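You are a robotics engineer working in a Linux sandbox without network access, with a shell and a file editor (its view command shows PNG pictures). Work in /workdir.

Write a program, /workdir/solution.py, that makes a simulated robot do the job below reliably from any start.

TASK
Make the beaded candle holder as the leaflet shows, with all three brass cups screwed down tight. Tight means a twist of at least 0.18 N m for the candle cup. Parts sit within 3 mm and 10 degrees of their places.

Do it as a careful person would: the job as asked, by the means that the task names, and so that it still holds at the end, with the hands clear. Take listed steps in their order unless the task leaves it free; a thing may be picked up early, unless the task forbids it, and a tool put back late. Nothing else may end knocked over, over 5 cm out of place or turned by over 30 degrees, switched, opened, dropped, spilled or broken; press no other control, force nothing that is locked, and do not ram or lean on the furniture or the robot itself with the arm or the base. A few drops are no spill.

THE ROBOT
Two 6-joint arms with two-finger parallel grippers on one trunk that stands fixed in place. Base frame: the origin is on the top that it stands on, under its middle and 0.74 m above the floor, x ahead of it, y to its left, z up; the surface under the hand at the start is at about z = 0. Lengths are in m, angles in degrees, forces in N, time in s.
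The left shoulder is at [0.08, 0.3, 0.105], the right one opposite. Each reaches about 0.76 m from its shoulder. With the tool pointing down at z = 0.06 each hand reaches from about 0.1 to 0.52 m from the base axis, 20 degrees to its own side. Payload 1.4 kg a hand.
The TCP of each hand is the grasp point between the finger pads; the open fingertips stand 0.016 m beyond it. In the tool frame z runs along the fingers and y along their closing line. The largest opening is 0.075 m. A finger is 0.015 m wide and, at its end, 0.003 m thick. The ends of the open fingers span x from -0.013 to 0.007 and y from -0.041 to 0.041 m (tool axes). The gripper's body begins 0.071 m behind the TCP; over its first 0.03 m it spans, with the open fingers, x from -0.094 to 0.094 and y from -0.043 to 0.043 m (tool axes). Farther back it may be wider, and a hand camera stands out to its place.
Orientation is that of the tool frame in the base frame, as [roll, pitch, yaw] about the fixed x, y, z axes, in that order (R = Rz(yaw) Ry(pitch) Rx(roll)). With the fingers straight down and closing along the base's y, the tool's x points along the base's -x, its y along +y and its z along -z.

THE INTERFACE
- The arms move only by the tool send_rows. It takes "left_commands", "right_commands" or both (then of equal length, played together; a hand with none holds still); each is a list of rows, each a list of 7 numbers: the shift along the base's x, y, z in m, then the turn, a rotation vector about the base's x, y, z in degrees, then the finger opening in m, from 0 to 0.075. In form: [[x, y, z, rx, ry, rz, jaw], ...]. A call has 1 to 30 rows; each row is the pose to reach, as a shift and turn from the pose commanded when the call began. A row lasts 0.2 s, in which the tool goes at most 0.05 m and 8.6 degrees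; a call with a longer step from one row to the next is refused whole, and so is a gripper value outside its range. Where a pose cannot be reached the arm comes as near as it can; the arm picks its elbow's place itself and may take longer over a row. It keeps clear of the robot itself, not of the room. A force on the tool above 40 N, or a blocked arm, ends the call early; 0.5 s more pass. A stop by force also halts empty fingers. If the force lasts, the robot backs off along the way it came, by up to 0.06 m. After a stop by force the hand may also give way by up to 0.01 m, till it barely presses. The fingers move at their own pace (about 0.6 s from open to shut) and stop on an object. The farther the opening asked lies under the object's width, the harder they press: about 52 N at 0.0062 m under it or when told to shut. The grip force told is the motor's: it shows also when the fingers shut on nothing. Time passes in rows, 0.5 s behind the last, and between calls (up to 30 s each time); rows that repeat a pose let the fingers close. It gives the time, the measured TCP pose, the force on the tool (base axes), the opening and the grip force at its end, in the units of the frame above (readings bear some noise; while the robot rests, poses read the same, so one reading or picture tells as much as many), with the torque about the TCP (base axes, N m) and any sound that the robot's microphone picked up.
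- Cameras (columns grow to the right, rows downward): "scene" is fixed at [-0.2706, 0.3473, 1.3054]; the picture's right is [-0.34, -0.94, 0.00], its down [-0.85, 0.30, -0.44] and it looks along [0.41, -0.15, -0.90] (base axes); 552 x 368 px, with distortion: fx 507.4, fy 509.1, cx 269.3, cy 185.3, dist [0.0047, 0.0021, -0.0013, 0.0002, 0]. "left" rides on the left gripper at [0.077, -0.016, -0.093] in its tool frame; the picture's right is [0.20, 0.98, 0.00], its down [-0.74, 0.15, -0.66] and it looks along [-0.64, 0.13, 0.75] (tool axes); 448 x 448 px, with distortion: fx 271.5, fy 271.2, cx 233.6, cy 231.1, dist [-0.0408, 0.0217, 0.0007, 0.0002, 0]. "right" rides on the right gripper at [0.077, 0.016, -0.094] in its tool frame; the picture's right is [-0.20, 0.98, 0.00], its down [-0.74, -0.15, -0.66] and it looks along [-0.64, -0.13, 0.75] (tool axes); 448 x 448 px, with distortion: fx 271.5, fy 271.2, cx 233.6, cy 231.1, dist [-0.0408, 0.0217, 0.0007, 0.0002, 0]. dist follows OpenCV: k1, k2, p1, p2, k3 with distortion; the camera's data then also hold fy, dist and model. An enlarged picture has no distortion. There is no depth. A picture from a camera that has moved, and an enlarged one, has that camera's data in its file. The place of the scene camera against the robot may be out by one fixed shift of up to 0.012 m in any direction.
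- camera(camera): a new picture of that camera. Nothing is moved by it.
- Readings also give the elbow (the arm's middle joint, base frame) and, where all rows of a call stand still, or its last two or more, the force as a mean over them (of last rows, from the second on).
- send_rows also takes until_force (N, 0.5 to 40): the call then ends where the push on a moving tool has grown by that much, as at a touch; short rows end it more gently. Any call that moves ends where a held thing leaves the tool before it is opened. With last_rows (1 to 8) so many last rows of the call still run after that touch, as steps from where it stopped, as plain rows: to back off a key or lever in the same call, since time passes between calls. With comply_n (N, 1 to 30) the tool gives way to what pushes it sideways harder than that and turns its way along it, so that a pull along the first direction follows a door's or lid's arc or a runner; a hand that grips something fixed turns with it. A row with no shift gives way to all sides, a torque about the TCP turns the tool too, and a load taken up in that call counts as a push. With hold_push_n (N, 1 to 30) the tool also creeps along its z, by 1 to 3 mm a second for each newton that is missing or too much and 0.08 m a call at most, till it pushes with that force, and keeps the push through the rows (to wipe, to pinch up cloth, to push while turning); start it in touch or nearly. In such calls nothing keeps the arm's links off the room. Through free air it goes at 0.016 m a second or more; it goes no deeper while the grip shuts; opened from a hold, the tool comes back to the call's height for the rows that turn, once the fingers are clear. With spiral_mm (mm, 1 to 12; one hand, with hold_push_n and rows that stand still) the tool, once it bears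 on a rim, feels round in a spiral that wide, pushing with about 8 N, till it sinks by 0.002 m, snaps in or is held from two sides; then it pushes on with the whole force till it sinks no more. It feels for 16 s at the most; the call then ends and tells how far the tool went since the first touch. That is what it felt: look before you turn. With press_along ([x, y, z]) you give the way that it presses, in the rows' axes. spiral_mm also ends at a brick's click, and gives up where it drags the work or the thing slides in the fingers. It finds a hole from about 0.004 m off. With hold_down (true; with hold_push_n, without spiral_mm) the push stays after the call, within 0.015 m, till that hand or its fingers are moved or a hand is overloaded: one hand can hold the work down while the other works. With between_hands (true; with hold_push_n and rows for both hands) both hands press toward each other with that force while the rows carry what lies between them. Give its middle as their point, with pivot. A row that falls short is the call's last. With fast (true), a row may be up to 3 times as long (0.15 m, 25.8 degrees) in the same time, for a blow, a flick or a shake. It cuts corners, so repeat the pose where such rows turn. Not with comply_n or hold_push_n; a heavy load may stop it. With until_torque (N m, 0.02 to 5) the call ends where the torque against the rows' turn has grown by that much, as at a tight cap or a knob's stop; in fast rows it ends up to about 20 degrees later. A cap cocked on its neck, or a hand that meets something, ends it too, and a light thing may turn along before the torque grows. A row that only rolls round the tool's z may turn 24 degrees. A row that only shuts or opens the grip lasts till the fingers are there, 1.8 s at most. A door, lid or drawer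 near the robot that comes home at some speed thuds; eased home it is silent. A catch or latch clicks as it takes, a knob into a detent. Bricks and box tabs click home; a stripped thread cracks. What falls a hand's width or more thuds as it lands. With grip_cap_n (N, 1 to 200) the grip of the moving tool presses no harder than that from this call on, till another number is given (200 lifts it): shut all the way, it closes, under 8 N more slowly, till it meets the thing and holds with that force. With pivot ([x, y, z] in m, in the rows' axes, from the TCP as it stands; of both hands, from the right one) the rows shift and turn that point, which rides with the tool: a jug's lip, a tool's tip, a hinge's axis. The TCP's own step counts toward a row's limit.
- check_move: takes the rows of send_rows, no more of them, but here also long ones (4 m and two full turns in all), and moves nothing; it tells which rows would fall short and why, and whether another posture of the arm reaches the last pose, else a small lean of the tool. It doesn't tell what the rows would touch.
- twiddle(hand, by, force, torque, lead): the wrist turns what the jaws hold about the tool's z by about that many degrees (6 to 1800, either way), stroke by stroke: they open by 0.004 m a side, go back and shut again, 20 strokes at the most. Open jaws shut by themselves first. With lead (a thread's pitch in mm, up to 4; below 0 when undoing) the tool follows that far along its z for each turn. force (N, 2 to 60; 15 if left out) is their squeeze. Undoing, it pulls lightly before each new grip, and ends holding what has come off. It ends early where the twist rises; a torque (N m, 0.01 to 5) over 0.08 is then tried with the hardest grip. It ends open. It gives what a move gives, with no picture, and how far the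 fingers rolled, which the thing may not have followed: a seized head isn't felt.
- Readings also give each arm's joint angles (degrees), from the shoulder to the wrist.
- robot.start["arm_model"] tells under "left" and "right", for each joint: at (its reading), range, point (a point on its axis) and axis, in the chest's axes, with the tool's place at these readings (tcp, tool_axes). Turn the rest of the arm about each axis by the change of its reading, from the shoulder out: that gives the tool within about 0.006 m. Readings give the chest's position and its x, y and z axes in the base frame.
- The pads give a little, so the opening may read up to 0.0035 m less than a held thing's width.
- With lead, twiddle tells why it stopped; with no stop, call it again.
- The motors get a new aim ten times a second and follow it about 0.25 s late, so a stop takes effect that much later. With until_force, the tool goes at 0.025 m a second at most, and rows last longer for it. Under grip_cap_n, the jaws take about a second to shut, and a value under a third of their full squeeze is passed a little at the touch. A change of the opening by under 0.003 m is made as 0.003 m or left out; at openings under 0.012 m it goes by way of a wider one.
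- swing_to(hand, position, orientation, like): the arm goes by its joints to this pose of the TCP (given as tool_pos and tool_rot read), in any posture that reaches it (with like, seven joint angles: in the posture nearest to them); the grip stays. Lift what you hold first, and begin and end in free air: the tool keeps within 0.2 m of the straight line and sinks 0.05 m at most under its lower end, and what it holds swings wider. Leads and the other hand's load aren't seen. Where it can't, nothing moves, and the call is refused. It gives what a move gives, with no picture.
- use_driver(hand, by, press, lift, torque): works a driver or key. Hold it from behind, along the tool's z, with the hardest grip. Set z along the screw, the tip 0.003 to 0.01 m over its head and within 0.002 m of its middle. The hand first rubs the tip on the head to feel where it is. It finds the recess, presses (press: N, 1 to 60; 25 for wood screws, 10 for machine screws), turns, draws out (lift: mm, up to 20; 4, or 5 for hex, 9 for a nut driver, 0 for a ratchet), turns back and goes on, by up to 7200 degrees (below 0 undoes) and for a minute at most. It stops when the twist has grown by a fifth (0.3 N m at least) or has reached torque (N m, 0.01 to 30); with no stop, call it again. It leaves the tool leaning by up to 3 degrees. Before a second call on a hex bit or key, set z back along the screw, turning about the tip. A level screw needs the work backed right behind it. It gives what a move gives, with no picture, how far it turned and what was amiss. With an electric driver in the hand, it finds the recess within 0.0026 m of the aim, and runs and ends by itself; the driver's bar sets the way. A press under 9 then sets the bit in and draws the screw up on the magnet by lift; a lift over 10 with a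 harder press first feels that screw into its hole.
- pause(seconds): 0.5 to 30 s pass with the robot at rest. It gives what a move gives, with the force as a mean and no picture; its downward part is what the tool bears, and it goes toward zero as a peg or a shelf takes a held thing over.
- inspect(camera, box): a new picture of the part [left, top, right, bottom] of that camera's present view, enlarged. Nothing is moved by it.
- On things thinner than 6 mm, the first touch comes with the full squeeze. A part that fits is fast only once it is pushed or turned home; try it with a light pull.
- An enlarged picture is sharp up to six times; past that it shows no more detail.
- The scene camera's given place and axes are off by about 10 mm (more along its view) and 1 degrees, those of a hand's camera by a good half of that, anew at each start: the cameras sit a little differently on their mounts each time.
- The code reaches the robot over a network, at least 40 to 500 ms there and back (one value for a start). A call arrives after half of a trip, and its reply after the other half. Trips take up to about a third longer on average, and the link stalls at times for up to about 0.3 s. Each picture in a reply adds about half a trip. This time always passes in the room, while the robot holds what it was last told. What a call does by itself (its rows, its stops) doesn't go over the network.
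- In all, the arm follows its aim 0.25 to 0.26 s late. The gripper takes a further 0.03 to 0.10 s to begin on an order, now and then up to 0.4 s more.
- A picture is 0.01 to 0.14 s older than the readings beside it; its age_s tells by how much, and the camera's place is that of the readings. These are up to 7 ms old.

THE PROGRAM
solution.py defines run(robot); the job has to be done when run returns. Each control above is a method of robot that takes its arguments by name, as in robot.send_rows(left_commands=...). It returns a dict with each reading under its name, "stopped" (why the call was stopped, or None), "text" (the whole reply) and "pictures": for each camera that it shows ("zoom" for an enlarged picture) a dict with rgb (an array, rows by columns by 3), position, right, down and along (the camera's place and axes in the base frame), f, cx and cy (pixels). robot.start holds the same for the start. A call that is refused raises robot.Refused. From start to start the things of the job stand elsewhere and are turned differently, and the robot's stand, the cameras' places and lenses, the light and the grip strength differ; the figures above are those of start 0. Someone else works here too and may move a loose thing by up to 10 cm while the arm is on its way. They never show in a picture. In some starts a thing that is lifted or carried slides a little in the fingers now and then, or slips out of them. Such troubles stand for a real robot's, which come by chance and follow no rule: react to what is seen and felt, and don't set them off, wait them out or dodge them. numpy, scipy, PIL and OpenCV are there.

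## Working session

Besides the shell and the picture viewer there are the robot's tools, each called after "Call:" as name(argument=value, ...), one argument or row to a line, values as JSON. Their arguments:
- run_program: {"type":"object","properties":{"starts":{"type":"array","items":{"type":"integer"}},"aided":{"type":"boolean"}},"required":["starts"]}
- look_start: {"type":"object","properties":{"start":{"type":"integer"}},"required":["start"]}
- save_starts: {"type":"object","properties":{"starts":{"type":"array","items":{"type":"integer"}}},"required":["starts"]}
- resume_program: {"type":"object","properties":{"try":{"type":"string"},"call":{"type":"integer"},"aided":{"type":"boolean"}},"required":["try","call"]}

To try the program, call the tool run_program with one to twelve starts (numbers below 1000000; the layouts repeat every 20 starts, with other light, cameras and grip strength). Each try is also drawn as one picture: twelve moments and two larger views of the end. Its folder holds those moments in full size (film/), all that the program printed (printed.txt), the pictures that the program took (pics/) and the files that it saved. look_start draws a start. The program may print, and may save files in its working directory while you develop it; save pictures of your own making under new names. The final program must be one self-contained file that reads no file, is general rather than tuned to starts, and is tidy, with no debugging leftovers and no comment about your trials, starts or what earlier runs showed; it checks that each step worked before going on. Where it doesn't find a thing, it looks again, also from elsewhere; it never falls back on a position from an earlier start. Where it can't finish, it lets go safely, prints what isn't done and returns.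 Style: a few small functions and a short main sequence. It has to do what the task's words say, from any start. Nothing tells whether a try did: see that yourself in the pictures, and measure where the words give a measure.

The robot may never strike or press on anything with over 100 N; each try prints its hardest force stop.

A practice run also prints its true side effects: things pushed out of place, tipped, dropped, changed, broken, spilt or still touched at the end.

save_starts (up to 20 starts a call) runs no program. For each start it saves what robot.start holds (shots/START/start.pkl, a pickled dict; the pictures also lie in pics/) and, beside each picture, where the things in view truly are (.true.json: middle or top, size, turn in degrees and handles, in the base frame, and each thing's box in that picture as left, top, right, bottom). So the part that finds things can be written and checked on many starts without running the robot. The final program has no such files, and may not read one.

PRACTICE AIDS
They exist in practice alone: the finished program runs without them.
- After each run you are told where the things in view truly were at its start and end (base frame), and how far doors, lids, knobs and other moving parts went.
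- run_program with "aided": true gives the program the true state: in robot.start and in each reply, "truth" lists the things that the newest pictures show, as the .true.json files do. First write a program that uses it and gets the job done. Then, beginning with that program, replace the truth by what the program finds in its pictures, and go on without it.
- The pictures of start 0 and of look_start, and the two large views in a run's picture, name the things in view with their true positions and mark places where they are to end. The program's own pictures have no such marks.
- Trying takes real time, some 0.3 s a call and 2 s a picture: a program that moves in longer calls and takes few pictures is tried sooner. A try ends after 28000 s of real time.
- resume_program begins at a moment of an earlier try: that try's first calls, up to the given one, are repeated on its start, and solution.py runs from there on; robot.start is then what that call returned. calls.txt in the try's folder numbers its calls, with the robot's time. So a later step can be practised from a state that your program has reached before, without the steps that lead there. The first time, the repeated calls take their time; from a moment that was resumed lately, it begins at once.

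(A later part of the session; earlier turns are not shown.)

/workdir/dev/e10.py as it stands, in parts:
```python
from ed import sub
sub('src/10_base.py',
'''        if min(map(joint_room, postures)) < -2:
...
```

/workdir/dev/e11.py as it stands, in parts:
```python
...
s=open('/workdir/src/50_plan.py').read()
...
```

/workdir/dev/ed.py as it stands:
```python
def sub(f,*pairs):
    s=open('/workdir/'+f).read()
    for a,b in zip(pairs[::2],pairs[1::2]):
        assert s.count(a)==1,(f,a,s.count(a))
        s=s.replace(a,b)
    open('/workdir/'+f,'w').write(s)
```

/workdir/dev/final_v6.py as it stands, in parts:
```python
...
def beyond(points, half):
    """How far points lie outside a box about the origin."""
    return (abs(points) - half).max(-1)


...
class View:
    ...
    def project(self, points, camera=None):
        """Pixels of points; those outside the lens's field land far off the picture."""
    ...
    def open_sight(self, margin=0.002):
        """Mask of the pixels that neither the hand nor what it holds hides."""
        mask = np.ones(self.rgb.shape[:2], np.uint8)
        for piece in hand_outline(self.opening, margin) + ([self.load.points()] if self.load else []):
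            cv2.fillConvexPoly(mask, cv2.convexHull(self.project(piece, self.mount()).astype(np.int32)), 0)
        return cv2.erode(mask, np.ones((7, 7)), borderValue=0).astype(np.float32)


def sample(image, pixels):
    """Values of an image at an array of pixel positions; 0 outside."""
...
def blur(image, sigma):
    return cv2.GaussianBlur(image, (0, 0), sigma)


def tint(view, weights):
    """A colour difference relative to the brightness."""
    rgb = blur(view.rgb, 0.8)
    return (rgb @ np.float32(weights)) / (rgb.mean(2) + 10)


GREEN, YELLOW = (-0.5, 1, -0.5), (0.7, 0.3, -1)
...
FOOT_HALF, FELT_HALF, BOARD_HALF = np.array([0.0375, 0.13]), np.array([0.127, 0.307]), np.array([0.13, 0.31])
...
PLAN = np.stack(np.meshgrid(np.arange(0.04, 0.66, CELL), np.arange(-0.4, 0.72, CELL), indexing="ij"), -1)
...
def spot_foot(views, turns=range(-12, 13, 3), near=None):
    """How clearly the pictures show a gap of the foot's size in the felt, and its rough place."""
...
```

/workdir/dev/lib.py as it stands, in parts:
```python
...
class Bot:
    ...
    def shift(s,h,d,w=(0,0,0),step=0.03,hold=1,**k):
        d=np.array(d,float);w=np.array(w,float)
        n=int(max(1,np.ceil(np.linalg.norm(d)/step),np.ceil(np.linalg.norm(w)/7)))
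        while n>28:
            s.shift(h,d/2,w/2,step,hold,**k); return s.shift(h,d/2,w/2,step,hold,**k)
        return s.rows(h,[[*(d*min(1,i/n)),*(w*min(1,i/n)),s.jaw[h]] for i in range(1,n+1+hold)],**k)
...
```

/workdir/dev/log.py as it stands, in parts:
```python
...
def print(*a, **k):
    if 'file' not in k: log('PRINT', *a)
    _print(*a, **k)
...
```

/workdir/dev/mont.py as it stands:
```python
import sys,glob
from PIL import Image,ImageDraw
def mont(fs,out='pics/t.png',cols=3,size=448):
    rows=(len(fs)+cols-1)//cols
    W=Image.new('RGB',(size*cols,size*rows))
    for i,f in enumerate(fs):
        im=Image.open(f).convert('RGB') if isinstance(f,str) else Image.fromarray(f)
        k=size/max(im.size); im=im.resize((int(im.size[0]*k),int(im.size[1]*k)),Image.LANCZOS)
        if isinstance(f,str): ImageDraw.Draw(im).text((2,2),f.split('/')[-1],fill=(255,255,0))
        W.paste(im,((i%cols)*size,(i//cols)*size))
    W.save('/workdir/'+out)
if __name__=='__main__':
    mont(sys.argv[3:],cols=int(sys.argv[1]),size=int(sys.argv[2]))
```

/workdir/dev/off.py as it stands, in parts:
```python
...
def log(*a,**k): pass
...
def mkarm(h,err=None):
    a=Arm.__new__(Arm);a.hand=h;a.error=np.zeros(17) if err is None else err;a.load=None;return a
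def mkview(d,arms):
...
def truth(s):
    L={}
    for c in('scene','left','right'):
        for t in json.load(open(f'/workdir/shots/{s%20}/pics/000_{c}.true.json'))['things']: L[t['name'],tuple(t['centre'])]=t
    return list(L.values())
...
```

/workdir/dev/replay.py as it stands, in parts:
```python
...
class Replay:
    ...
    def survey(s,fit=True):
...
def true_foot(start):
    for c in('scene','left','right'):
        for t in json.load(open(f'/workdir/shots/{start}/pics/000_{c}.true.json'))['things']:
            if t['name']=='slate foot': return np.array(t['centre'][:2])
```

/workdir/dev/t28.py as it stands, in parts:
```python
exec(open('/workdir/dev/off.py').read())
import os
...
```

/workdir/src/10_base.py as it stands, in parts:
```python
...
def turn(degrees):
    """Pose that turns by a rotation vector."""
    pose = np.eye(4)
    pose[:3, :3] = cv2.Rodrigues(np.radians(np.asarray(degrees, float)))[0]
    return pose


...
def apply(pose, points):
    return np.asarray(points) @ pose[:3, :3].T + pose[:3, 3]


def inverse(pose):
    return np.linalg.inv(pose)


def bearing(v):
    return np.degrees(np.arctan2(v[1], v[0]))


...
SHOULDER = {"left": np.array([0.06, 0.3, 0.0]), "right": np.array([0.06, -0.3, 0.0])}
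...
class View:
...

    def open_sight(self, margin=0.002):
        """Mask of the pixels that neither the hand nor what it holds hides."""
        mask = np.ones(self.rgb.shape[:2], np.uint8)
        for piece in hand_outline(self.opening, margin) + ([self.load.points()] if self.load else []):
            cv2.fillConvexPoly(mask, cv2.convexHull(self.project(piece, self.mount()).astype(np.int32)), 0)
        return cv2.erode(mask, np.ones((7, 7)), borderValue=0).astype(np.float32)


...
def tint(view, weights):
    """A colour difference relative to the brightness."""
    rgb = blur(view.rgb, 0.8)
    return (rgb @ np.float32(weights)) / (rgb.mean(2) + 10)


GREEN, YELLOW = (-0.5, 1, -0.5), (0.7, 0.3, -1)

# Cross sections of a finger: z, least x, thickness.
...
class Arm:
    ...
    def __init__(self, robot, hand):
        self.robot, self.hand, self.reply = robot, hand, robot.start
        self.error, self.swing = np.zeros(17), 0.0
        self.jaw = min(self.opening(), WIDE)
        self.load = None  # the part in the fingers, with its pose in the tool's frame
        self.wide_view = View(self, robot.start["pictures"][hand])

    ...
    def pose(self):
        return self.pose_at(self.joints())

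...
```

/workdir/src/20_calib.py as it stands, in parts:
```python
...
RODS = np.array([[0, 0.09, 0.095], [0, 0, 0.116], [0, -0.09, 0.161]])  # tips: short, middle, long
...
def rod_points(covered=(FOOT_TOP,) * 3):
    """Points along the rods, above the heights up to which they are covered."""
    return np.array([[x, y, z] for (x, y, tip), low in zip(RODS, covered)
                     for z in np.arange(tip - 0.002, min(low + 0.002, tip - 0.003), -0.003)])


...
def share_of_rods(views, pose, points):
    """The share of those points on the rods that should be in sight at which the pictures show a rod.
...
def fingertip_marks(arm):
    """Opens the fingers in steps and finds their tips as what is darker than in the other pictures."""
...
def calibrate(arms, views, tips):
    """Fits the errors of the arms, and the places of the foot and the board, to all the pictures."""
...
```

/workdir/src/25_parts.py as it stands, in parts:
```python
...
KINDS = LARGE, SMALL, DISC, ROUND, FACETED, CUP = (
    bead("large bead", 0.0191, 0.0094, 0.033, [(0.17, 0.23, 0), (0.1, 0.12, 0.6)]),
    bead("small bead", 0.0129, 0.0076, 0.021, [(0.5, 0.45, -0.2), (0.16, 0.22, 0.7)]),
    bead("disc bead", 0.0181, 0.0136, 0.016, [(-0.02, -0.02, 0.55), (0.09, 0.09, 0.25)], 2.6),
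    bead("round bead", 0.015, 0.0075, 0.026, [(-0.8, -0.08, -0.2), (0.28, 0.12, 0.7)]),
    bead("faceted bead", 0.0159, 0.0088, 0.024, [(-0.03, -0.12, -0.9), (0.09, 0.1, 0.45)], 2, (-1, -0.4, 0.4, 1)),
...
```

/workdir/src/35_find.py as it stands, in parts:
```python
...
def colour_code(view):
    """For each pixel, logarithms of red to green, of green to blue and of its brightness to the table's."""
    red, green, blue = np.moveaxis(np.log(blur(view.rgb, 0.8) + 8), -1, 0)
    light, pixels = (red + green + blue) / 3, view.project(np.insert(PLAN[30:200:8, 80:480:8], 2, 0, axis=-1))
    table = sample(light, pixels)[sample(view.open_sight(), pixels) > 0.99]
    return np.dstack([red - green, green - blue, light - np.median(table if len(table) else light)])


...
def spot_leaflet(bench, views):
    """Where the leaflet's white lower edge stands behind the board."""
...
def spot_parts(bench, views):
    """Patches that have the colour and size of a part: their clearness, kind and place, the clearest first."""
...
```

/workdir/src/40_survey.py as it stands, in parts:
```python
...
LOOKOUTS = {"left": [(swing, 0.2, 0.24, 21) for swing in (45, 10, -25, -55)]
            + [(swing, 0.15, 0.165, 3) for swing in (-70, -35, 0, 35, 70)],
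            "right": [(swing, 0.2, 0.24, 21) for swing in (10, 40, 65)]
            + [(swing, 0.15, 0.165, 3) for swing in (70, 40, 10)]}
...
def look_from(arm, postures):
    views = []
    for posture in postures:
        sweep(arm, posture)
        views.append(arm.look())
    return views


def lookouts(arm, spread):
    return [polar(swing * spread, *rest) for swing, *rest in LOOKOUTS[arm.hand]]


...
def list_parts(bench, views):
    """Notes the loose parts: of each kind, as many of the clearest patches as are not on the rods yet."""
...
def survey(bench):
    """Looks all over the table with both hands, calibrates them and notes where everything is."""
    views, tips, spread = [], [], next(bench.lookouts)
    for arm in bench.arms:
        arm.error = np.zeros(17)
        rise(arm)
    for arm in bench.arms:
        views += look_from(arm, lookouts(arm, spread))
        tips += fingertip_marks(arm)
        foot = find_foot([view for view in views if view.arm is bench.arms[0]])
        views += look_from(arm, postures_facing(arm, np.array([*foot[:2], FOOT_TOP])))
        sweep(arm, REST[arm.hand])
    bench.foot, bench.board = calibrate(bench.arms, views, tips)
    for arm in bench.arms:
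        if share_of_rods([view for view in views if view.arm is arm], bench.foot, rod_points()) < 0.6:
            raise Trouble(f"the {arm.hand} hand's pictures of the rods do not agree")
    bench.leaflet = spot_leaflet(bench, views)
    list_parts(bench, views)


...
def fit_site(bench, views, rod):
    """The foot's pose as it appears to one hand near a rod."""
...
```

```bash
cd /workdir
cd dev; cat > t71.py <<'E'
"""colour casts"""
from replay import *
RUNS=[(d.split('/')[-1][:3],int(d.split('start')[-1])) for r in ('057','058','059') for d in sorted(glob.glob(f'/workdir/runs/{r}_start*'))]
for run_,start in RUNS:
    R=Replay(run_,start); R.survey(False); T=true_foot(start)
    for a in R.b.arms:
        V=[v for v in R.views if v.arm is a][:9 if a.hand=='left' else 6]
        P=np.insert(PLAN[30:200:3,80:480:3].reshape(-1,2),2,0,axis=1); o=beyond(P[:,:2]-T,BOARD_HALF); f=beyond(P[:,:2]-T,FOOT_HALF)
        tab,felt,al,gr,pl,ft=[],[],[],[],[],[]
        for v in V:
            L=np.log(blur(v.rgb,.8)+8); C=np.dstack([L[...,0]-L[...,1],L[...,1]-L[...,2]]); u=v.project(P); ok=sample(v.open_sight(),u)>.99; c=sample(C,u)
            tab.append(c[ok&(o>.03)&(P[:,0]<T[0]+.12)]); m=ok&(o<-.03)&(f>.04); felt.append(c[m]); al.append(C[::4,::4].reshape(-1,2)); gr.append(sample(tint(v,GREEN),u)[m]); pl.append(c[ok]); ft.append(sample(tint(v,GREEN),u)[ok&(f<-.015)])
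        md=lambda x:np.median(np.concatenate(x),axis=0)
        print(start,a.hand[0],'table',md(tab).round(3),'felt-table',(md(felt)-md(tab)).round(3),'all-table',(md(al)-md(tab)).round(3),'green felt %.3f foot %.3f'%(md(gr),md(ft)),'clear %.2f'%spot_foot([v for v in R.views if v.arm is a])[0],flush=True)
E
timeout 560 python t71.py 2>&1 | grep -v Warn
```

```text
231 l table [-0.056 -0.088] felt-table [-0.191  0.09 ] all-table [0.006 0.025] green felt 0.119 foot 0.000 clear 1.38
231 r table [-0.081 -0.088] felt-table [-0.128  0.086] all-table [0.009 0.012] green felt 0.105 foot 0.036 clear 1.15
233 l table [-0.018 -0.055] felt-table [-0.197  0.089] all-table [0.004 0.024] green felt 0.124 foot 0.095 clear 1.39
233 r table [-0.011 -0.066] felt-table [-0.144  0.075] all-table [0.009 0.018] green felt 0.083 foot -0.048 clear 1.26
246 l table [-0.072 -0.078] felt-table [-0.192  0.103] all-table [0.005 0.034] green felt 0.137 foot -0.028 clear 1.39
246 r table [-0.05  -0.078] felt-table [-0.148  0.089] all-table [0.021 0.026] green felt 0.099 foot 0.062 clear 1.13
249 l table [ 0.    -0.034] felt-table [-0.187  0.08 ] all-table [0.006 0.015] green felt 0.118 foot -0.036 clear 1.56
249 r table [-0.047 -0.044] felt-table [-0.154  0.077] all-table [0.002 0.023] green felt 0.117 foot 0.035 clear 1.50
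252 l table [-0.056 -0.059] felt-table [-0.182  0.082] all-table [0.   0.02] green felt 0.132 foot -0.025 clear 1.33
252 r table [-0.049 -0.056] felt-table [-0.172  0.075] all-table [0.    0.022] green felt 0.118 foot -0.029 clear 1.53
255 l table [ 0.029 -0.032] felt-table [-0.188  0.077] all-table [0.002 0.018] green felt 0.101 foot -0.052 clear 1.59
255 r table [-0.045 -0.069] felt-table [-0.189  0.079] all-table [0.006 0.014] green felt 0.117 foot 0.088 clear 1.23
260 l table [-0.076 -0.092] felt-table [-0.181  0.093] all-table [0.003 0.024] green felt 0.127 foot -0.031 clear 1.52
260 r table [-0.042 -0.083] felt-table [-0.15   0.085] all-table [0.015 0.022] green felt 0.093 foot -0.043 clear 1.28
261 l table [-0.073 -0.08 ] felt-table [-0.17   0.086] all-table [0.008 0.034] green felt 0.118 foot -0.024 clear 1.36
261 r table [-0.151 -0.152] felt-table [-0.16   0.079] all-table [0.008 0.014] green felt 0.101 foot -0.028 clear 1.34
262 l table [-0.053 -0.088] felt-table [-0.186  0.089] all-table [0.006 0.023] green felt 0.115 foot -0.041 clear 1.54
262 r table [-0.095 -0.108] felt-table [-0.153  0.077] all-table [0.006 0.014] green felt 0.101 foot -0.036 clear 1.38
263 l table [-0.028 -0.062] felt-table [-0.184  0.081] all-table [0.007 0.026] green felt 0.115 foot -0.038 clear 1.51
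263 r table [-0.059 -0.078] felt-table [-0.157  0.077] all-table [0.008 0.014] green felt 0.102 foot -0.032 clear 1.45
264 l table [-0.055 -0.098] felt-table [-0.172  0.082] all-table [0.006 0.025] green felt 0.104 foot -0.044 clear 1.56
264 r table [-0.053 -0.079] felt-table [-0.155  0.076] all-table [0.007 0.014] green felt 0.098 foot -0.032 clear 1.46
265 l table [-0.044 -0.058] felt-table [-0.167  0.086] all-table [0.007 0.029] green felt 0.124 foot -0.023 clear 1.66
265 r table [-0.03  -0.059] felt-table [-0.143  0.079] all-table [0.008 0.013] green felt 0.096 foot 0.057 clear 1.23
266 l table [-0.064 -0.082] felt-table [-0.188  0.102] all-table [0.008 0.041] green felt 0.130 foot -0.031 clear 1.39
266 r table [-0.052 -0.089] felt-table [-0.142  0.088] all-table [0.027 0.028] green felt 0.091 foot 0.058 clear 1.07
267 l table [-0.052 -0.066] felt-table [-0.189  0.077] all-table [-0.001  0.02 ] green felt 0.124 foot -0.036 clear 1.78
267 r table [-0.052 -0.069] felt-table [-0.148  0.083] all-table [0.011 0.026] green felt 0.108 foot -0.002 clear 1.53
268 l table [-0.059 -0.091] felt-table [-0.196  0.091] all-table [0.004 0.039] green felt 0.124 foot -0.041 clear 1.62
268 r table [-0.055 -0.081] felt-table [-0.151  0.084] all-table [0.016 0.027] green felt 0.101 foot -0.037 clear 1.50
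269 l table [-0.044 -0.051] felt-table [-0.186  0.079] all-table [0.005 0.016] green felt 0.129 foot -0.028 clear 1.67
269 r table [-0.062 -0.082] felt-table [-0.16   0.076] all-table [-0.    0.02] green felt 0.107 foot 0.002 clear 1.45
270 l table [-0.069 -0.089] felt-table [-0.163  0.09 ] all-table [0.006 0.023] green felt 0.116 foot -0.034 clear 1.67
270 r table [-0.059 -0.07 ] felt-table [-0.133  0.076] all-table [0.009 0.016] green felt 0.096 foot -0.031 clear 1.50
271 l table [-0.025 -0.076] felt-table [-0.193  0.085] all-table [0.005 0.025] green felt 0.112 foot -0.033 clear 1.37
271 r table [-0.095 -0.106] felt-table [-0.132  0.084] all-table [0.008 0.013] green felt 0.101 foot 0.034 clear 1.22
272 l table [-0.019 -0.058] felt-table [-0.188  0.085] all-table [0.002 0.021] green felt 0.117 foot -0.029 clear 1.37
272 r table [-0.04  -0.059] felt-table [-0.175  0.076] all-table [0.   0.02] green felt 0.114 foot -0.033 clear 1.58
273 l table [-0.079 -0.09 ] felt-table [-0.202  0.086] all-table [0.003 0.027] green felt 0.133 foot 0.106 clear 1.29
273 r table [-0.066 -0.092] felt-table [-0.15   0.077] all-table [0.008 0.016] green felt 0.098 foot -0.041 clear 1.45
274 l table [-0.04  -0.075] felt-table [-0.191  0.086] all-table [0.005 0.025] green felt 0.117 foot 0.007 clear 1.41
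274 r table [-0.095 -0.102] felt-table [-0.158  0.076] all-table [0.005 0.013] green felt 0.105 foot -0.030 clear 1.47
275 l table [-0.037 -0.057] felt-table [-0.187  0.074] all-table [0.001 0.022] green felt 0.118 foot -0.036 clear 1.72
275 r table [-0.049 -0.088] felt-table [-0.189  0.078] all-table [0.007 0.014] green felt 0.109 foot 0.053 clear 1.31
276 l table [-0.097 -0.108] felt-table [-0.184  0.093] all-table [0.004 0.033] green felt 0.126 foot -0.034 clear 1.70
276 r table [-0.053 -0.236] felt-table [-0.144  0.088] all-table [0.02  0.023] green felt 0.011 foot -0.125 clear 0.47
277 l table [-0.029 -0.021] felt-table [-0.163  0.087] all-table [0.007 0.026] green felt 0.128 foot -0.013 clear 1.65
277 r table [-0.049 -0.064] felt-table [-0.159  0.081] all-table [0.006 0.012] green felt 0.107 foot -0.009 clear 1.50
278 l table [-0.088 -0.105] felt-table [-0.183  0.087] all-table [0.006 0.025] green felt 0.120 foot 0.047 clear 1.47
278 r table [-0.077 -0.118] felt-table [-0.144  0.079] all-table [0.007 0.015] green felt 0.083 foot -0.049 clear 1.35
279 l table [-0.029 -0.053] felt-table [-0.186  0.09 ] all-table [0.009 0.03 ] green felt 0.126 foot -0.029 clear 1.43
279 r table [-0.041 -0.068] felt-table [-0.144  0.078] all-table [0.013 0.016] green felt 0.095 foot -0.031 clear 1.37
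283 l table [-0.043 -0.065] felt-table [-0.18   0.085] all-table [0.007 0.022] green felt 0.120 foot -0.031 clear 1.63
283 r table [-0.054 -0.07 ] felt-table [-0.147  0.079] all-table [0.01  0.015] green felt 0.100 foot -0.031 clear 1.52
289 l table [-0.023 -0.055] felt-table [-0.187  0.081] all-table [0.004 0.012] green felt 0.118 foot -0.040 clear 1.62
289 r table [-0.057 -0.075] felt-table [-0.162  0.077] all-table [0.    0.013] green felt 0.110 foot -0.030 clear 1.62
290 l table [-0.054 -0.07 ] felt-table [-0.16   0.088] all-table [0.007 0.03 ] green felt 0.117 foot -0.028 clear 1.64
290 r table [-0.066 -0.08 ] felt-table [-0.134  0.077] all-table [0.008 0.015] green felt 0.095 foot -0.031 clear 1.53
291 l table [-0.068 -0.041] felt-table [-0.192  0.085] all-table [0.004 0.026] green felt 0.152 foot 0.004 clear 1.56
291 r table [-0.04  -0.059] felt-table [-0.138  0.085] all-table [0.01  0.014] green felt 0.102 foot -0.025 clear 1.33
```

```bash
cd /workdir; cp -r src src_v6; cd dev; python - <<'E'
from ed import sub
sub('src/10_base.py',
'''    def open_sight(self, margin=0.002):''',
'''    def colours(self):
        """The picture, smoothed and rid of the camera's colour cast. What is burnt out stays white."""
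        return np.minimum(blur(self.rgb, 0.8) * self.arm.gains, 255 * self.arm.gains.min())

    def open_sight(self, margin=0.002):''',
'''    rgb = blur(view.rgb, 0.8)
    return (rgb @ np.float32(weights)) / (rgb.mean(2) + 10)


GREEN, YELLOW = (-0.5, 1, -0.5), (0.7, 0.3, -1)
''',
'''    rgb = view.colours()
    return (rgb @ np.float32(weights)) / (rgb.mean(2) + 10)


def colour_gains(views):
    """Factors for red, green and blue that take out a camera's colour cast, from pictures that are mostly grey."""
    rgb = np.vstack([blur(view.rgb, 0.8).reshape(-1, 3) for view in views]) + 1
    return np.float32(DAYLIGHT / np.median(rgb / rgb[:, 1:2], axis=0))


GREEN, YELLOW, DAYLIGHT = (-0.5, 1, -0.5), (0.7, 0.3, -1), (0.95, 1, 1.055)
''',
'''        self.error, self.swing = np.zeros(17), 0.0
''',
'''        self.error, self.swing, self.gains = np.zeros(17), 0.0, np.ones(3, np.float32)
''')
sub('src/35_find.py', "np.log(blur(view.rgb, 0.8) + 8)", "np.log(view.colours() + 8)")
sub('src/40_survey.py',
'''        views += look_from(arm, lookouts(arm, spread))
        tips += fingertip_marks(arm)
''',
'''        views += look_from(arm, lookouts(arm, spread))
        arm.gains = colour_gains([view for view in views if view.arm is arm])
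        tips += fingertip_marks(arm)
''')
sub('dev/off.py', "a.load=None;return a", "a.load=None;a.gains=np.ones(3,'f4');return a")
E
cat > t72.py <<'E'
"""survey offline with/without white balance and under picture stress: python t72.py PART MODE"""
from replay import *
RUNS=[(d.split('/')[-1][:3],int(d.split('start')[-1])) for r in os.environ.get('RUNS','057 058 059').split() for d in sorted(glob.glob(f'/workdir/runs/{r}_start*'))]
mode=sys.argv[2]; K={k.name:k for k in KINDS}
for run_,start in RUNS[int(sys.argv[1])::2]:
    R=Replay(run_,start); rng=np.random.default_rng(start); T=true_foot(start); b=R.b; note=''
    if mode not in('raw','wb'):
        S={h:dict(g=np.exp(rng.normal(0,.09,3)) if 'c' in mode else np.ones(3),k=rng.choice([.6,1.45]) if 'b' in mode else 1,s=1.1 if 's' in mode else 0,n=6 if 'n' in mode else 0) for h in SHOULDER}
        note=[(s['g'].round(2),s['k']) for s in S.values()]
        def view(name,opening,hand=None,_v=R.view):
            v=_v(name,opening,hand); s=S[v.arm.hand]; im=blur(v.rgb,s['s']) if s['s'] else v.rgb
            v.rgb=np.float32(np.clip(im*s['g']*s['k']+rng.normal(0,1,im.shape)*s['n'],0,255).round()); return v
        R.view=view
    R.survey(False); V=R.views[:]
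    n=[i for i,v in enumerate(V) if v.arm is b.arms[1]]; last=next((i for i in n if i+1 not in n)); V=V[:last+1]
    if mode!='raw':
        for a in b.arms: a.gains=colour_gains([v for v in V if v.arm is a][:len(LOOKOUTS[a.hand])])
    own=[spot_foot([v for v in V if v.arm is a])[0] for a in b.arms]
    try: b.foot,b.board=calibrate(b.arms,V,R.tips)
    except Trouble as e: print(start,'TROUBLE',e,own,note); continue
    sh=[share_of_rods([v for v in V if v.arm is a],b.foot,rod_points()) for a in b.arms]
    b.leaflet=spot_leaflet(b,V); F=spot_parts(b,V); list_parts(b,V)
    TT=[t for t in truth(start) if t['name'] in K]; TT=[(K[t['name']],apply(b.foot,np.array(t['centre'])-[*T,0])) for t in TT]
    good=lambda k,p:any(k is q and np.hypot(*(p-c)[:2])<.02 for q,c in TT)
    tr=[c for c,k,p in F if good(k,p)]; fa=[c for c,k,p in F if not good(k,p)]
    print(start,'BAD' if min(sh)<.6 else 'ok','rods %.2f %.2f'%tuple(sh),'foot %.2f %.2f'%tuple(own),'tips',len(R.tips),'parts',sum(good(p.kind,p.pose[:3,3]) for p in b.loose),'of',len(b.loose),len(TT),'true>=%.2f false<=%.2f'%(min(tr),max(fa,default=0)),'leaflet',(apply(inverse(b.foot),b.leaflet[:3,3])[:2]*1e3).round(),note,flush=True)
E
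time (timeout 280 python t72.py 0 wb > /tmp/a0.txt 2>&1 & timeout 280 python t72.py 1 wb > /tmp/a1.txt 2>&1; wait);  (timeout 280 python t72.py 0 raw > /tmp/b0.txt 2>&1 & timeout 280 python t72.py 1 raw > /tmp/b1.txt 2>&1; wait); paste -d'|' <(sort /tmp/a?.txt | cut -c1-110) <(sort /tmp/b?.txt | cut -c5-110)
```

```text
231 ok rods 0.98 0.94 foot 1.40 1.17 tips 6 parts 12 of 13 12 true>=0.43 false<=0.60 leaflet [166.  18.] |ok rods 0.98 0.95 foot 1.38 1.15 tips 6 parts 12 of 13 12 true>=0.43 false<=0.58 leaflet [166.  18.] 
233 ok rods 1.00 0.96 foot 1.39 1.44 tips 6 parts 12 of 13 12 true>=0.40 false<=0.51 leaflet [175.  60.] |ok rods 1.00 0.97 foot 1.39 1.26 tips 6 parts 12 of 13 12 true>=0.35 false<=0.49 leaflet [175.  62.] 
246 ok rods 0.96 0.92 foot 1.38 1.20 tips 6 parts 13 of 13 13 true>=0.37 false<=0.26 leaflet [183.  50.] |ok rods 0.96 0.92 foot 1.39 1.13 tips 6 parts 13 of 13 13 true>=0.38 false<=0.26 leaflet [183.  50.] 
249 ok rods 0.98 0.99 foot 1.60 1.45 tips 6 parts 13 of 13 13 true>=0.42 false<=0.31 leaflet [165. -14.] |ok rods 0.98 0.99 foot 1.56 1.50 tips 6 parts 13 of 13 13 true>=0.36 false<=0.26 leaflet [165. -14.] 
252 ok rods 0.99 0.97 foot 1.31 1.50 tips 6 parts 13 of 13 13 true>=0.37 false<=0.29 leaflet [162.  69.] |ok rods 0.99 0.97 foot 1.33 1.53 tips 6 parts 13 of 13 13 true>=0.37 false<=0.29 leaflet [162.  69.] 
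255 ok rods 0.98 1.00 foot 1.69 1.24 tips 6 parts 13 of 13 13 true>=0.44 false<=0.30 leaflet [164. -37.] |ok rods 0.98 1.00 foot 1.59 1.23 tips 6 parts 13 of 13 13 true>=0.43 false<=0.30 leaflet [164. -37.] 
260 ok rods 1.00 0.98 foot 1.52 1.42 tips 6 parts 13 of 13 13 true>=0.45 false<=0.23 leaflet [167.  48.] |ok rods 1.00 0.98 foot 1.52 1.28 tips 6 parts 13 of 13 13 true>=0.45 false<=0.24 leaflet [167.  48.] 
261 ok rods 0.96 0.87 foot 1.35 1.40 tips 6 parts 12 of 13 12 true>=0.38 false<=0.53 leaflet [170.  17.] |ok rods 0.96 0.87 foot 1.36 1.34 tips 6 parts 12 of 13 12 true>=0.40 false<=0.53 leaflet [170.  17.] 
262 ok rods 0.99 0.89 foot 1.58 1.43 tips 6 parts 11 of 13 11 true>=0.33 false<=0.48 leaflet [169.  12.] |ok rods 0.99 0.89 foot 1.54 1.38 tips 6 parts 11 of 13 11 true>=0.39 false<=0.49 leaflet [169.  12.] 
263 ok rods 1.00 0.91 foot 1.52 1.50 tips 6 parts 12 of 13 12 true>=0.43 false<=0.52 leaflet [167.  -6.] |ok rods 1.00 0.91 foot 1.51 1.45 tips 6 parts 12 of 13 12 true>=0.43 false<=0.52 leaflet [167.  -6.] 
264 ok rods 0.99 0.97 foot 1.61 1.55 tips 6 parts 13 of 13 13 true>=0.44 false<=0.24 leaflet [163. -45.] |ok rods 0.99 0.97 foot 1.56 1.46 tips 6 parts 13 of 13 13 true>=0.45 false<=0.26 leaflet [163. -45.] 
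265 ok rods 1.00 0.94 foot 1.63 1.29 tips 6 parts 12 of 13 12 true>=0.38 false<=0.54 leaflet [166.  37.] |ok rods 1.00 0.94 foot 1.66 1.23 tips 6 parts 12 of 13 12 true>=0.39 false<=0.54 leaflet [166.  37.] 
266 ok rods 0.96 0.88 foot 1.38 1.20 tips 6 parts 13 of 13 13 true>=0.35 false<=0.21 leaflet [183.  50.] |ok rods 0.96 0.88 foot 1.39 1.07 tips 6 parts 13 of 13 13 true>=0.35 false<=0.21 leaflet [183.  49.] 
267 ok rods 0.98 0.93 foot 1.77 1.53 tips 6 parts 13 of 13 13 true>=0.44 false<=0.25 leaflet [174. -53.] |ok rods 0.98 0.93 foot 1.78 1.53 tips 6 parts 13 of 13 13 true>=0.44 false<=0.25 leaflet [174. -53.] 
real	4m40.021s
user	8m38.509s
sys	0m9.963s
```

```bash
cd /workdir; python - <<'E'
import glob,re
for s in (275,291,273):
    d=f'runs/059_start{s}'
    L=[l.split() for l in open(d+'/calls.txt') if re.match(r'\d+ ',l)]
    print(s,len(L)); print(''.join({'send_rows':'.','camera':'C','inspect':'z','pause':'p'}.get(l[3],'?') for l in L))
    fs=sorted(glob.glob(d+'/pics/*.png'),key=lambda f:int(f.split('/')[-1].split('_')[0]))
    print(' '.join(f.split('/')[-1][:-4].replace('_left','L').replace('_right','R').replace('_zoom','z') for f in fs[33:]))
E
```

```text
275 990
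.....C.C.C.C.C.C.C.C.C.z.z.z.C.C.C.C.C..C.C.C.C.C.C.z.z.z.C.C.C.C.C...z.....z.Cz...Cz....z........Cz...z.....z..Cz...Cz.....z..........Cz...z.....z.Cz...Cz....z........Cz....z......z.Cz...Cz..z......Cz....z........z.Cz...Cz..z.......Cz....z........z.Cz...Cz....z........Cz...z.........z.Cz..Cz...z......Cz....z......z..Cz...Cz.....z.........Cz...z.........z.Cz..Cz.....z.......Cz...z.....C.C.C.C.C.C.C.C.C.C.C.C....C.C.C.C.C.C.C.C.C...Cz.Cz.Cz..z....z.....z.Cz...Cz...z......Cz....z............C.C.C.C.C.C.C.C.C.C.C.C....C.C.C.C.C.C.C.C.C...Cz.Cz.Cz...z........z.Cz...Cz.....z..................................................................................................................Cz...z.......z..Cz..Cz....z..............................................................................................Cz...z..z.....z.........z.......z.Cz...Cz.......z............................................................................................................................Cz....
081R 087z 094z 097L 098z 102L 103z 109z 120L 121z 126z 133z 136R 137z 142R 143z 149z 162R 163z 168z 174z 177R 178z 182R 183z 188z 198R 199z 205z 213z 215L 216z 221L 222z 225z 233L 234z 239z 249z 251R 252z 256R 257z 261z 269R 270z 276z 286z 288L 289z 293L 294z 300z 309L 310z 315z 325z 327L 328z 332L 333z 337z 344L 345z 351z 358z 361R 362z 367R 368z 374z 385R 386z 390z 400z 402L 403z 407L 408z 414z 422L 423z 428z 434L 436L 438L 440L 442L 444L 446L 448L 450L 452L 455L 457L 462R 464R 466R 468R 470R 472R 474R 476R 478R 483L 484z 486L 487z 489L 490z 493z 498z 505z 507R 508z 512R 513z 517z 524R 525z 531z 544L 546L 548L 550L 552L 554L 557L 559L 561L 563L 565L 567L 572R 574R 576R 578R 580R 582R 584R 586R 588R 593L 594z 596L 597z 599L 600z 604z 614z 616L 617z 621L 622z 628z 748L 749z 753z 761z 764R 765z 768R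 769z 774z 873R 874z 878z 881z 887z 897z 905z 908L 909z 913L 914z 922z 1050L 1051z
291 857
.....C.C.C.C.C.C.C.C.C.z.z.z.C.C.C.C..C.C.C.C.C.C.z.z.z.C.C.C.C.C.C...z.....z.Cz...Cz......z.......Cz..z.......z.Cz...Cz...z........Cz...z..z.......z........z.....z.Cz..Cz.....z........Cz....z........z.Cz..Cz.....z......Cz..z.......z.Cz...Cz.....z........Cz..z....z.....z.Cz...Cz.z........Cz...z.......z.Cz...Cz..z......Cz...z..........z.Cz...Cz..z.......Cz...z...z.......z.Cz..Cz.....z........Cz..z..z.....z..Cz...Cz.....z......Cz..z.......z.Cz..Cz.....z....................................................................................Cz..z..........z..Cz...Cz...z..................................................................................Cz...z.............C.C.C.C.C.C.C.C.C.C.C.C...C.C.C.C.C.C.C.C.C...Cz.Cz.Cz..z....z.....z.Cz...Cz.....z...................................................................................................Cz.....
083R 089z 096z 099L 100z 104L 105z 114z 123L 124z 128z 137z 139L 140z 145L 146z 150z 161L 162z 166z 170z 179z 189z 196z 198R 199z 202R 203z 210z 220R 221z 227z 236z 239L 240z 243L 244z 250z 258L 259z 262z 271z 273L 274z 278L 279z 285z 295L 296z 299z 305z 311z 313R 314z 319R 320z 322z 331R 332z 337z 345z 347L 348z 353L 354z 357z 364L 365z 370z 381z 383R 384z 388R 389z 393z 401R 402z 406z 411z 419z 421L 422z 425L 426z 433z 442L 443z 446z 450z 456z 459L 460z 464L 465z 471z 479L 480z 483z 491z 493L 494z 497L 498z 505z 594L 595z 599z 610z 613L 614z 618L 619z 623z 710L 711z 715z 729L 731L 733L 736L 738L 740L 742L 744L 746L 748L 750L 752L 756R 758R 760R 762R 764R 766R 768R 770R 772R 776L 778z 780L 781z 783L 784z 787z 792z 798z 800R 801z 805R 806z 812z 915R 916z
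273 1039
.....C.C.C.C.C.C.C.C.C.z.z.z.C.C.C.C..C.C.C.C.C.C.z.z.z.C.C.C.C.C.C...z..z......z.........z...z.....z..........z..z......z.........z...z.....z.........C.C.C.C.C.C.C.C.C.C.C.C...C.C.C.C.C.C.C.C.C...Cz.Cz.Cz..z.......z.Cz...Cz.....z........Cz...z....z........z.Cz...Cz..z........Cz...z.......z.Cz...Cz...z.........Cz....z..z........z.Cz...Cz..z.....Cz...z........z..Cz...Cz......z.z.Cz...Cz...z.....Cz..z........z.Cz...Cz...z.........Cz...z.....z.Cz...Cz...z......Cz..z..z.....z.......z........z.Cz...Cz..z.......Cz..z......z.Cz...Cz.z.......Cz...z.......z.........z.....z.Cz...Cz.....z......Cz..z.........z.Cz...Cz......z..................................................................................Cz..z........z.Cz..Cz.....z.......................................................................................Cz...z..........C.C.C.C.C.C.C.C.C.C.C.C...C.C.C.C.C.C.C.C.C...Cz.Cz.Cz....z....z.......z..Cz...Cz...z....................................................................................................................Cz....
081R 086z 090z 098z 110z 115z 122z 135z 138z 146z 158z 162z 169z 180L 183L 185L 187L 189L 191L 193L 195L 197L 200L 202L 204L 208R 211R 213R 215R 217R 219R 221R 223R 226R 230L 231z 234L 235z 237L 238z 241z 250z 252L 253z 257L 258z 265z 274L 275z 280z 286z 295z 297L 298z 302L 303z 307z 316L 317z 322z 330z 332R 333z 337R 338z 343z 353R 354z 360z 363z 372z 375L 376z 380L 381z 384z 390L 391z 395z 405z 408R 409z 413R 414z 422z 424z 426R 427z 431R 432z 436z 443R 444z 447z 456z 458R 459z 463R 464z 469z 479R 480z 484z 491z 493L 494z 498L 499z 503z 510L 511z 515z 518z 524z 532z 542z 544L 545z 549L 550z 553z 561L 562z 565z 573z 575L 576z 580L 581z 583z 591L 592z 596z 605z 615z 621z 623L 624z 628L 629z 636z 643L 644z 647z 657z 659L 660z 664L 665z 673z 759L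 760z 763z 773z 775L 776z 779L 780z 786z 877L 878z 882z 893L 895L 897L 899L 902L 904L 906L 908L 910L 912L 914L 916L 920R 922R 924R 926R 928R 930R 932R 934R 936R 940L 941z 943L 944z 946L 947z 953z 958z 966z 969L 970z 974L 975z 979z 1099L 1100z
```

```bash
cd /workdir/dev; sed -i "s/^for run_,start in RUNS\[int(sys.argv\[1\])::2\]:/for run_,start in [r for r in RUNS if r[1]>=int(os.environ.get('FROM',0))][int(sys.argv[1])::2]:/" t72.py; (FROM=268 nohup python t72.py 0 wb > /tmp/c0.txt 2>&1 &) ; (FROM=268 nohup python t72.py 1 wb > /tmp/c1.txt 2>&1 &); cd ..; A=runs/059_start275/pics; python dev/mont.py 6 270 $A/{524_right,531_zoom,548_left,593_left,604_zoom,614_zoom,616_left,628_zoom,748_left,753_zoom,764_right,768_right,774_zoom,873_right,878_zoom,881_zoom,887_zoom,897_zoom,905_zoom,908_left,913_left,914_zoom,922_zoom,1050_left}.png runs/059_start291/pics/{715_zoom,733_left,762_right,787_zoom,792_zoom,798_zoom}.png
```

```text
(no output)
```

View /workdir/pics/t.png

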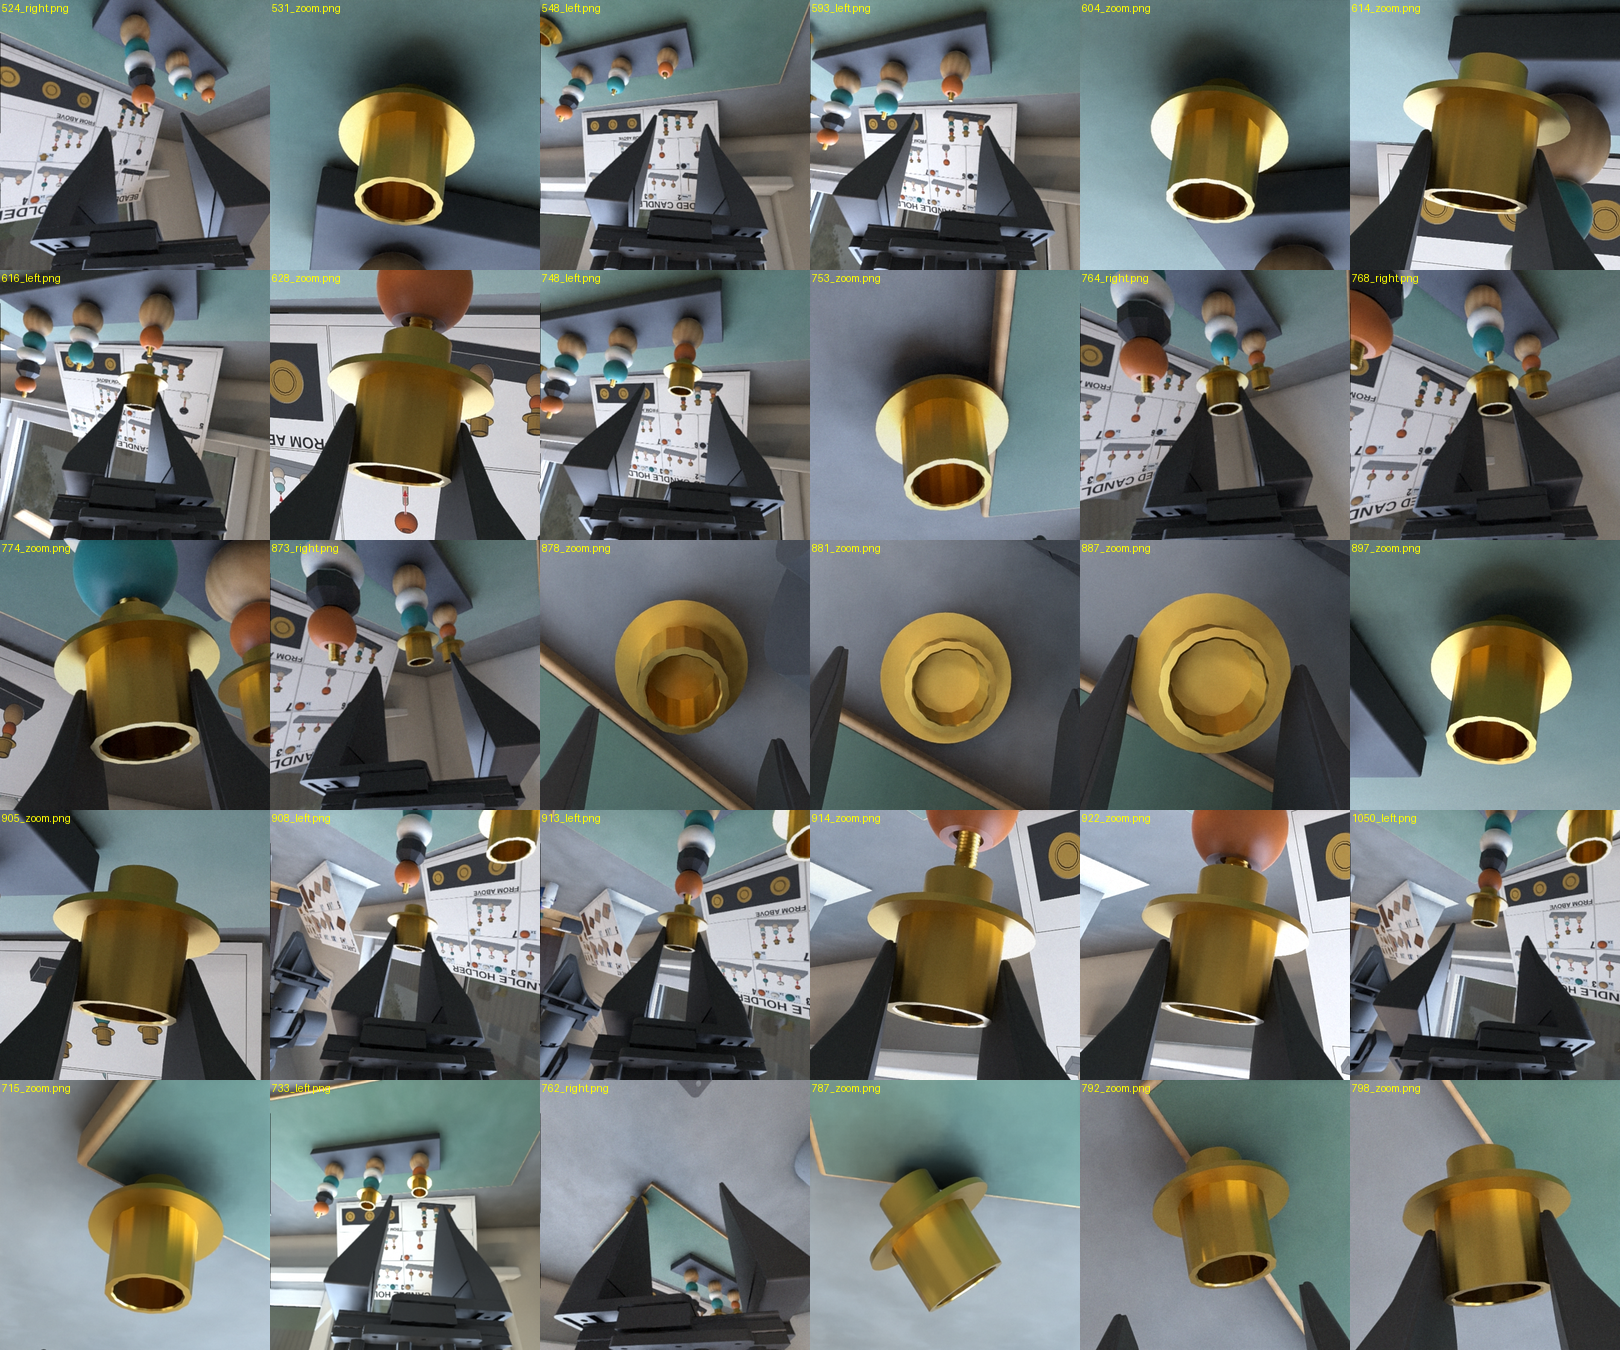

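```bash
cd /workdir/dev; sleep 120; sort /tmp/c?.txt | cut -c1-120; cat > t73.py <<'E'
from replay import *
R=Replay('059',275); R.survey(); b=R.b; f0=b.foot.copy()
b.stacks=[[LARGE,SMALL],[LARGE,DISC,ROUND],[LARGE,ROUND,DISC,FACETED,SMALL]]
G=fit_site.__globals__; G['share_of_rods']=lambda *a:1
for n,op in ((524,.06),(593,.06),(616,.026),(748,.06),(764,.026),(873,.06),(908,.026),(1050,.06)):
    if n==748: b.stacks[0].append(CUP)
    if n==873: b.stacks[1].append(CUP)
    if n==1050: b.stacks[2].append(CUP)
    v=R.view(n,op); out=[]
    for a in (0,-2,-4):
        b.foot=f0@shift(RODS[0]*[1,1,0])@turn(Z*a)@shift(-RODS[0]*[1,1,0])
        try: s=inverse(f0)@fit_site(b,[v],1); out.append('%.1f %s'%(bearing(s[:3,0]),(s[:2,3]*1e3).round(1)))
        except Trouble: out.append('-')
    print(n,out)
E
python t73.py; grep -h "twists" ../runs/057_*/log.txt | cut -c1-130 | head -70
```

```text
268 ok rods 1.00 0.98 foot 1.61 1.56 tips 6 parts 13 of 13 13 true>=0.42 false<=0.31 leaflet [174.  69.] 
269 ok rods 0.98 1.00 foot 1.65 1.45 tips 6 parts 13 of 13 13 true>=0.43 false<=0.26 leaflet [166. -14.] 
270 ok rods 0.99 0.98 foot 1.68 1.51 tips 6 parts 13 of 13 13 true>=0.38 false<=0.25 leaflet [154. -33.] 
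271 ok rods 1.00 0.95 foot 1.42 1.26 tips 6 parts 12 of 13 12 true>=0.40 false<=0.60 leaflet [166.  19.] 
272 ok rods 1.00 0.97 foot 1.39 1.57 tips 6 parts 13 of 13 13 true>=0.40 false<=0.32 leaflet [163.  69.] 
273 ok rods 0.99 1.00 foot 1.29 1.52 tips 6 parts 12 of 13 12 true>=0.38 false<=0.51 leaflet [177.  63.] 
274 ok rods 0.99 0.93 foot 1.44 1.50 tips 6 parts 12 of 13 12 true>=0.46 false<=0.53 leaflet [174.  33.] 
275 ok rods 0.97 1.00 foot 1.71 1.34 tips 6 parts 13 of 13 13 true>=0.44 false<=0.26 leaflet [164. -37.] 
524 ['0.4 [-1.1  1.2]', '0.3 [-1.   1.2]', '-2.0 [-3.   0.3]']
593 ['-0.4 [-0.2 -1.9]', '-0.4 [-0.2 -1.9]', '-0.6 [-0.1 -1.8]']
616 ['-0.3 [ 1.6 -0.9]', '-0.3 [ 1.6 -1. ]', '-2.7 [ 0.1 -0.7]']
748 ['-3.5 [-3.1 -0. ]', '-3.5 [-3.1 -0.1]', '-3.6 [-3.1 -0.1]']
764 ['-2.7 [-0.6  2.2]', '-3.1 [-0.8  2. ]', '-3.6 [0.  2.6]']
873 ['-2.1 [-2.4  1.8]', '-3.0 [-2.8  2.5]', '-3.5 [-2.4  3.2]']
908 ['-1.5 [-2.4 -3.4]', '-4.0 [-3.6 -2.5]', '-4.2 [-2.4 -3.4]']
1050 ['-3.6 [-2.7 -1.3]', '-3.6 [-2.9 -0.9]', '-3.6 [-2.6 -1.4]']
598   twists inf [3.0 8.0 4.0 4.0 2.0 1.0 5.0]
667   twists 0.0400 [20.0 17.0 26.0 31.0 35.0 35.0 47.0]
708   twists inf [3.0 8.0 2.0 2.0 5.0 5.0 2.0]
783   twists 0.0300 [22.0 16.0 25.0 25.0 36.0 39.0 57.0]
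830   twists inf [4.0 1.0 -2.0 3.0 4.0 3.0 3.0]
913   twists 0.0300 [21.0 35.0 34.0 44.0]
491   twists inf [2.0 3.0 5.0 1.0 3.0 3.0 2.0]
559   twists 0.0300 [-2.0 19.0 33.0 21.0 44.0 39.0]
604   twists inf [2.0 1.0 3.0 10.0 0.0 7.0 5.0]
684   twists 0.0300 [15.0 20.0 20.0 26.0 23.0 31.0 25.0 11.0 32.0 37.0 40.0 46.0]
731   twists inf [5.0 2.0 4.0 2.0 6.0 5.0 3.0]
817   twists 0.0400 [16.0 15.0 13.0 17.0 22.0 26.0 26.0 38.0 39.0 33.0]
498   twists inf [2.0 7.0 3.0 3.0 2.0 0.0 5.0]
576   twists 0.0300 [9.0 18.0 18.0 25.0 41.0 29.0 39.0]
621   twists inf [3.0 3.0 5.0 1.0 3.0 7.0 5.0]
686   twists 0.0300 [15.0 20.0 21.0 28.0 32.0 40.0 59.0]
727   twists inf [1.0 6.0 4.0 2.0 -5.0 1.0 2.0]
813   twists 0.0200 [8.0 11.0 19.0 20.0 22.0 18.0 52.0 31.0 32.0]
491   twists inf [1.0 -3.0 2.0 5.0 1.0 5.0 9.0]
558   twists 0.0200 [28.0 17.0 22.0 22.0 23.0 39.0 46.0]
603   twists inf [4.0 -2.0 7.0 4.0 7.0 6.0 6.0]
693   twists 0.0600 [11.0 19.0 20.0 42.0 31.0 36.0 25.0 30.0 52.0]
740   twists inf [5.0 3.0 0.0 9.0 6.0 3.0 8.0]
760   twists 0.0500 [1.0 1.0 4.0 -1.0 0.0 4.0 6.0 8.0 3.0 7.0 1.0 5.0 9.0 8.0 7.0]
844   twists 0.0500 [5.0 29.0 20.0 36.0 31.0 35.0 52.0]
506   twists inf [4.0 -2.0 7.0 1.0 3.0 1.0 0.0]
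578   twists 0.0100 [11.0 13.0 12.0 25.0 29.0 39.0 32.0]
616   twists inf [2.0 2.0 5.0 4.0 4.0 0.0 2.0]
686   twists 0.0200 [11.0 28.0 35.0 25.0 16.0 24.0 30.0 33.0 41.0]
741   twists inf [3.0 4.0 3.0 1.0 3.0 1.0 7.0]
833   twists 0.0300 [12.0 12.0 15.0 13.0 19.0 17.0 19.0 12.0 34.0 30.0 30.0 37.0]
528   twists inf [3.0 1.0 6.0 7.0 11.0 4.0 2.0]
628   twists 0.0400 [9.0 13.0 38.0 20.0 21.0 26.0 28.0 34.0 30.0 29.0 23.0 18.0 24.0 20.0 39.0]
639   twists 0.0400 [14.0 10.0 2.0 32.0 32.0 32.0 43.0]
683   twists inf [2.0 5.0 5.0 1.0 0.0 4.0 5.0]
761   twists 0.0400 [17.0 15.0 16.0 15.0 37.0 24.0 34.0 35.0 53.0]
859   twists inf [4.0 2.0 2.0 5.0 4.0 3.0 1.0]
960   twists 0.0300 [6.0 5.0 5.0 6.0 1.0 14.0 18.0 21.0 46.0 34.0 41.0]
```

Call:
save_starts(
  starts=[300,301,302,303,304,305,306,307,308,309,310,311,312,313,314,315,316,317,318,319],
)

```text
shots/300: start.pkl, pics/000_scene.true.json, pics/000_right.true.json, pics/000_left.true.json
shots/301: start.pkl, pics/000_scene.true.json, pics/000_right.true.json, pics/000_left.true.json
shots/302: start.pkl, pics/000_scene.true.json, pics/000_right.true.json, pics/000_left.true.json
shots/303: start.pkl, pics/000_scene.true.json, pics/000_right.true.json, pics/000_left.true.json
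shots/304: start.pkl, pics/000_scene.true.json, pics/000_right.true.json, pics/000_left.true.json
shots/305: start.pkl, pics/000_scene.true.json, pics/000_right.true.json, pics/000_left.true.json
shots/306: start.pkl, pics/000_scene.true.json, pics/000_right.true.json, pics/000_left.true.json
shots/307: start.pkl, pics/000_scene.true.json, pics/000_right.true.json, pics/000_left.true.json
shots/308: start.pkl, pics/000_scene.true.json, pics/000_right.true.json, pics/000_left.true.json
shots/309: start.pkl, pics/000_scene.true.json, pics/000_right.true.json, pics/000_left.true.json
shots/310: start.pkl, pics/000_scene.true.json, pics/000_right.true.json, pics/000_left.true.json
shots/311: start.pkl, pics/000_scene.true.json, pics/000_right.true.json, pics/000_left.true.json
shots/312: start.pkl, pics/000_scene.true.json, pics/000_right.true.json, pics/000_left.true.json
shots/313: start.pkl, pics/000_scene.true.json, pics/000_right.true.json, pics/000_left.true.json
shots/314: start.pkl, pics/000_scene.true.json, pics/000_right.true.json, pics/000_left.true.json
shots/315: start.pkl, pics/000_scene.true.json, pics/000_right.true.json, pics/000_left.true.json
shots/316: start.pkl, pics/000_scene.true.json, pics/000_right.true.json, pics/000_left.true.json
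shots/317: start.pkl, pics/000_scene.true.json, pics/000_right.true.json, pics/000_left.true.json
shots/318: start.pkl, pics/000_scene.true.json, pics/000_right.true.json, pics/000_left.true.json
shots/319: start.pkl, pics/000_scene.true.json, pics/000_right.true.json, pics/000_left.true.json
```

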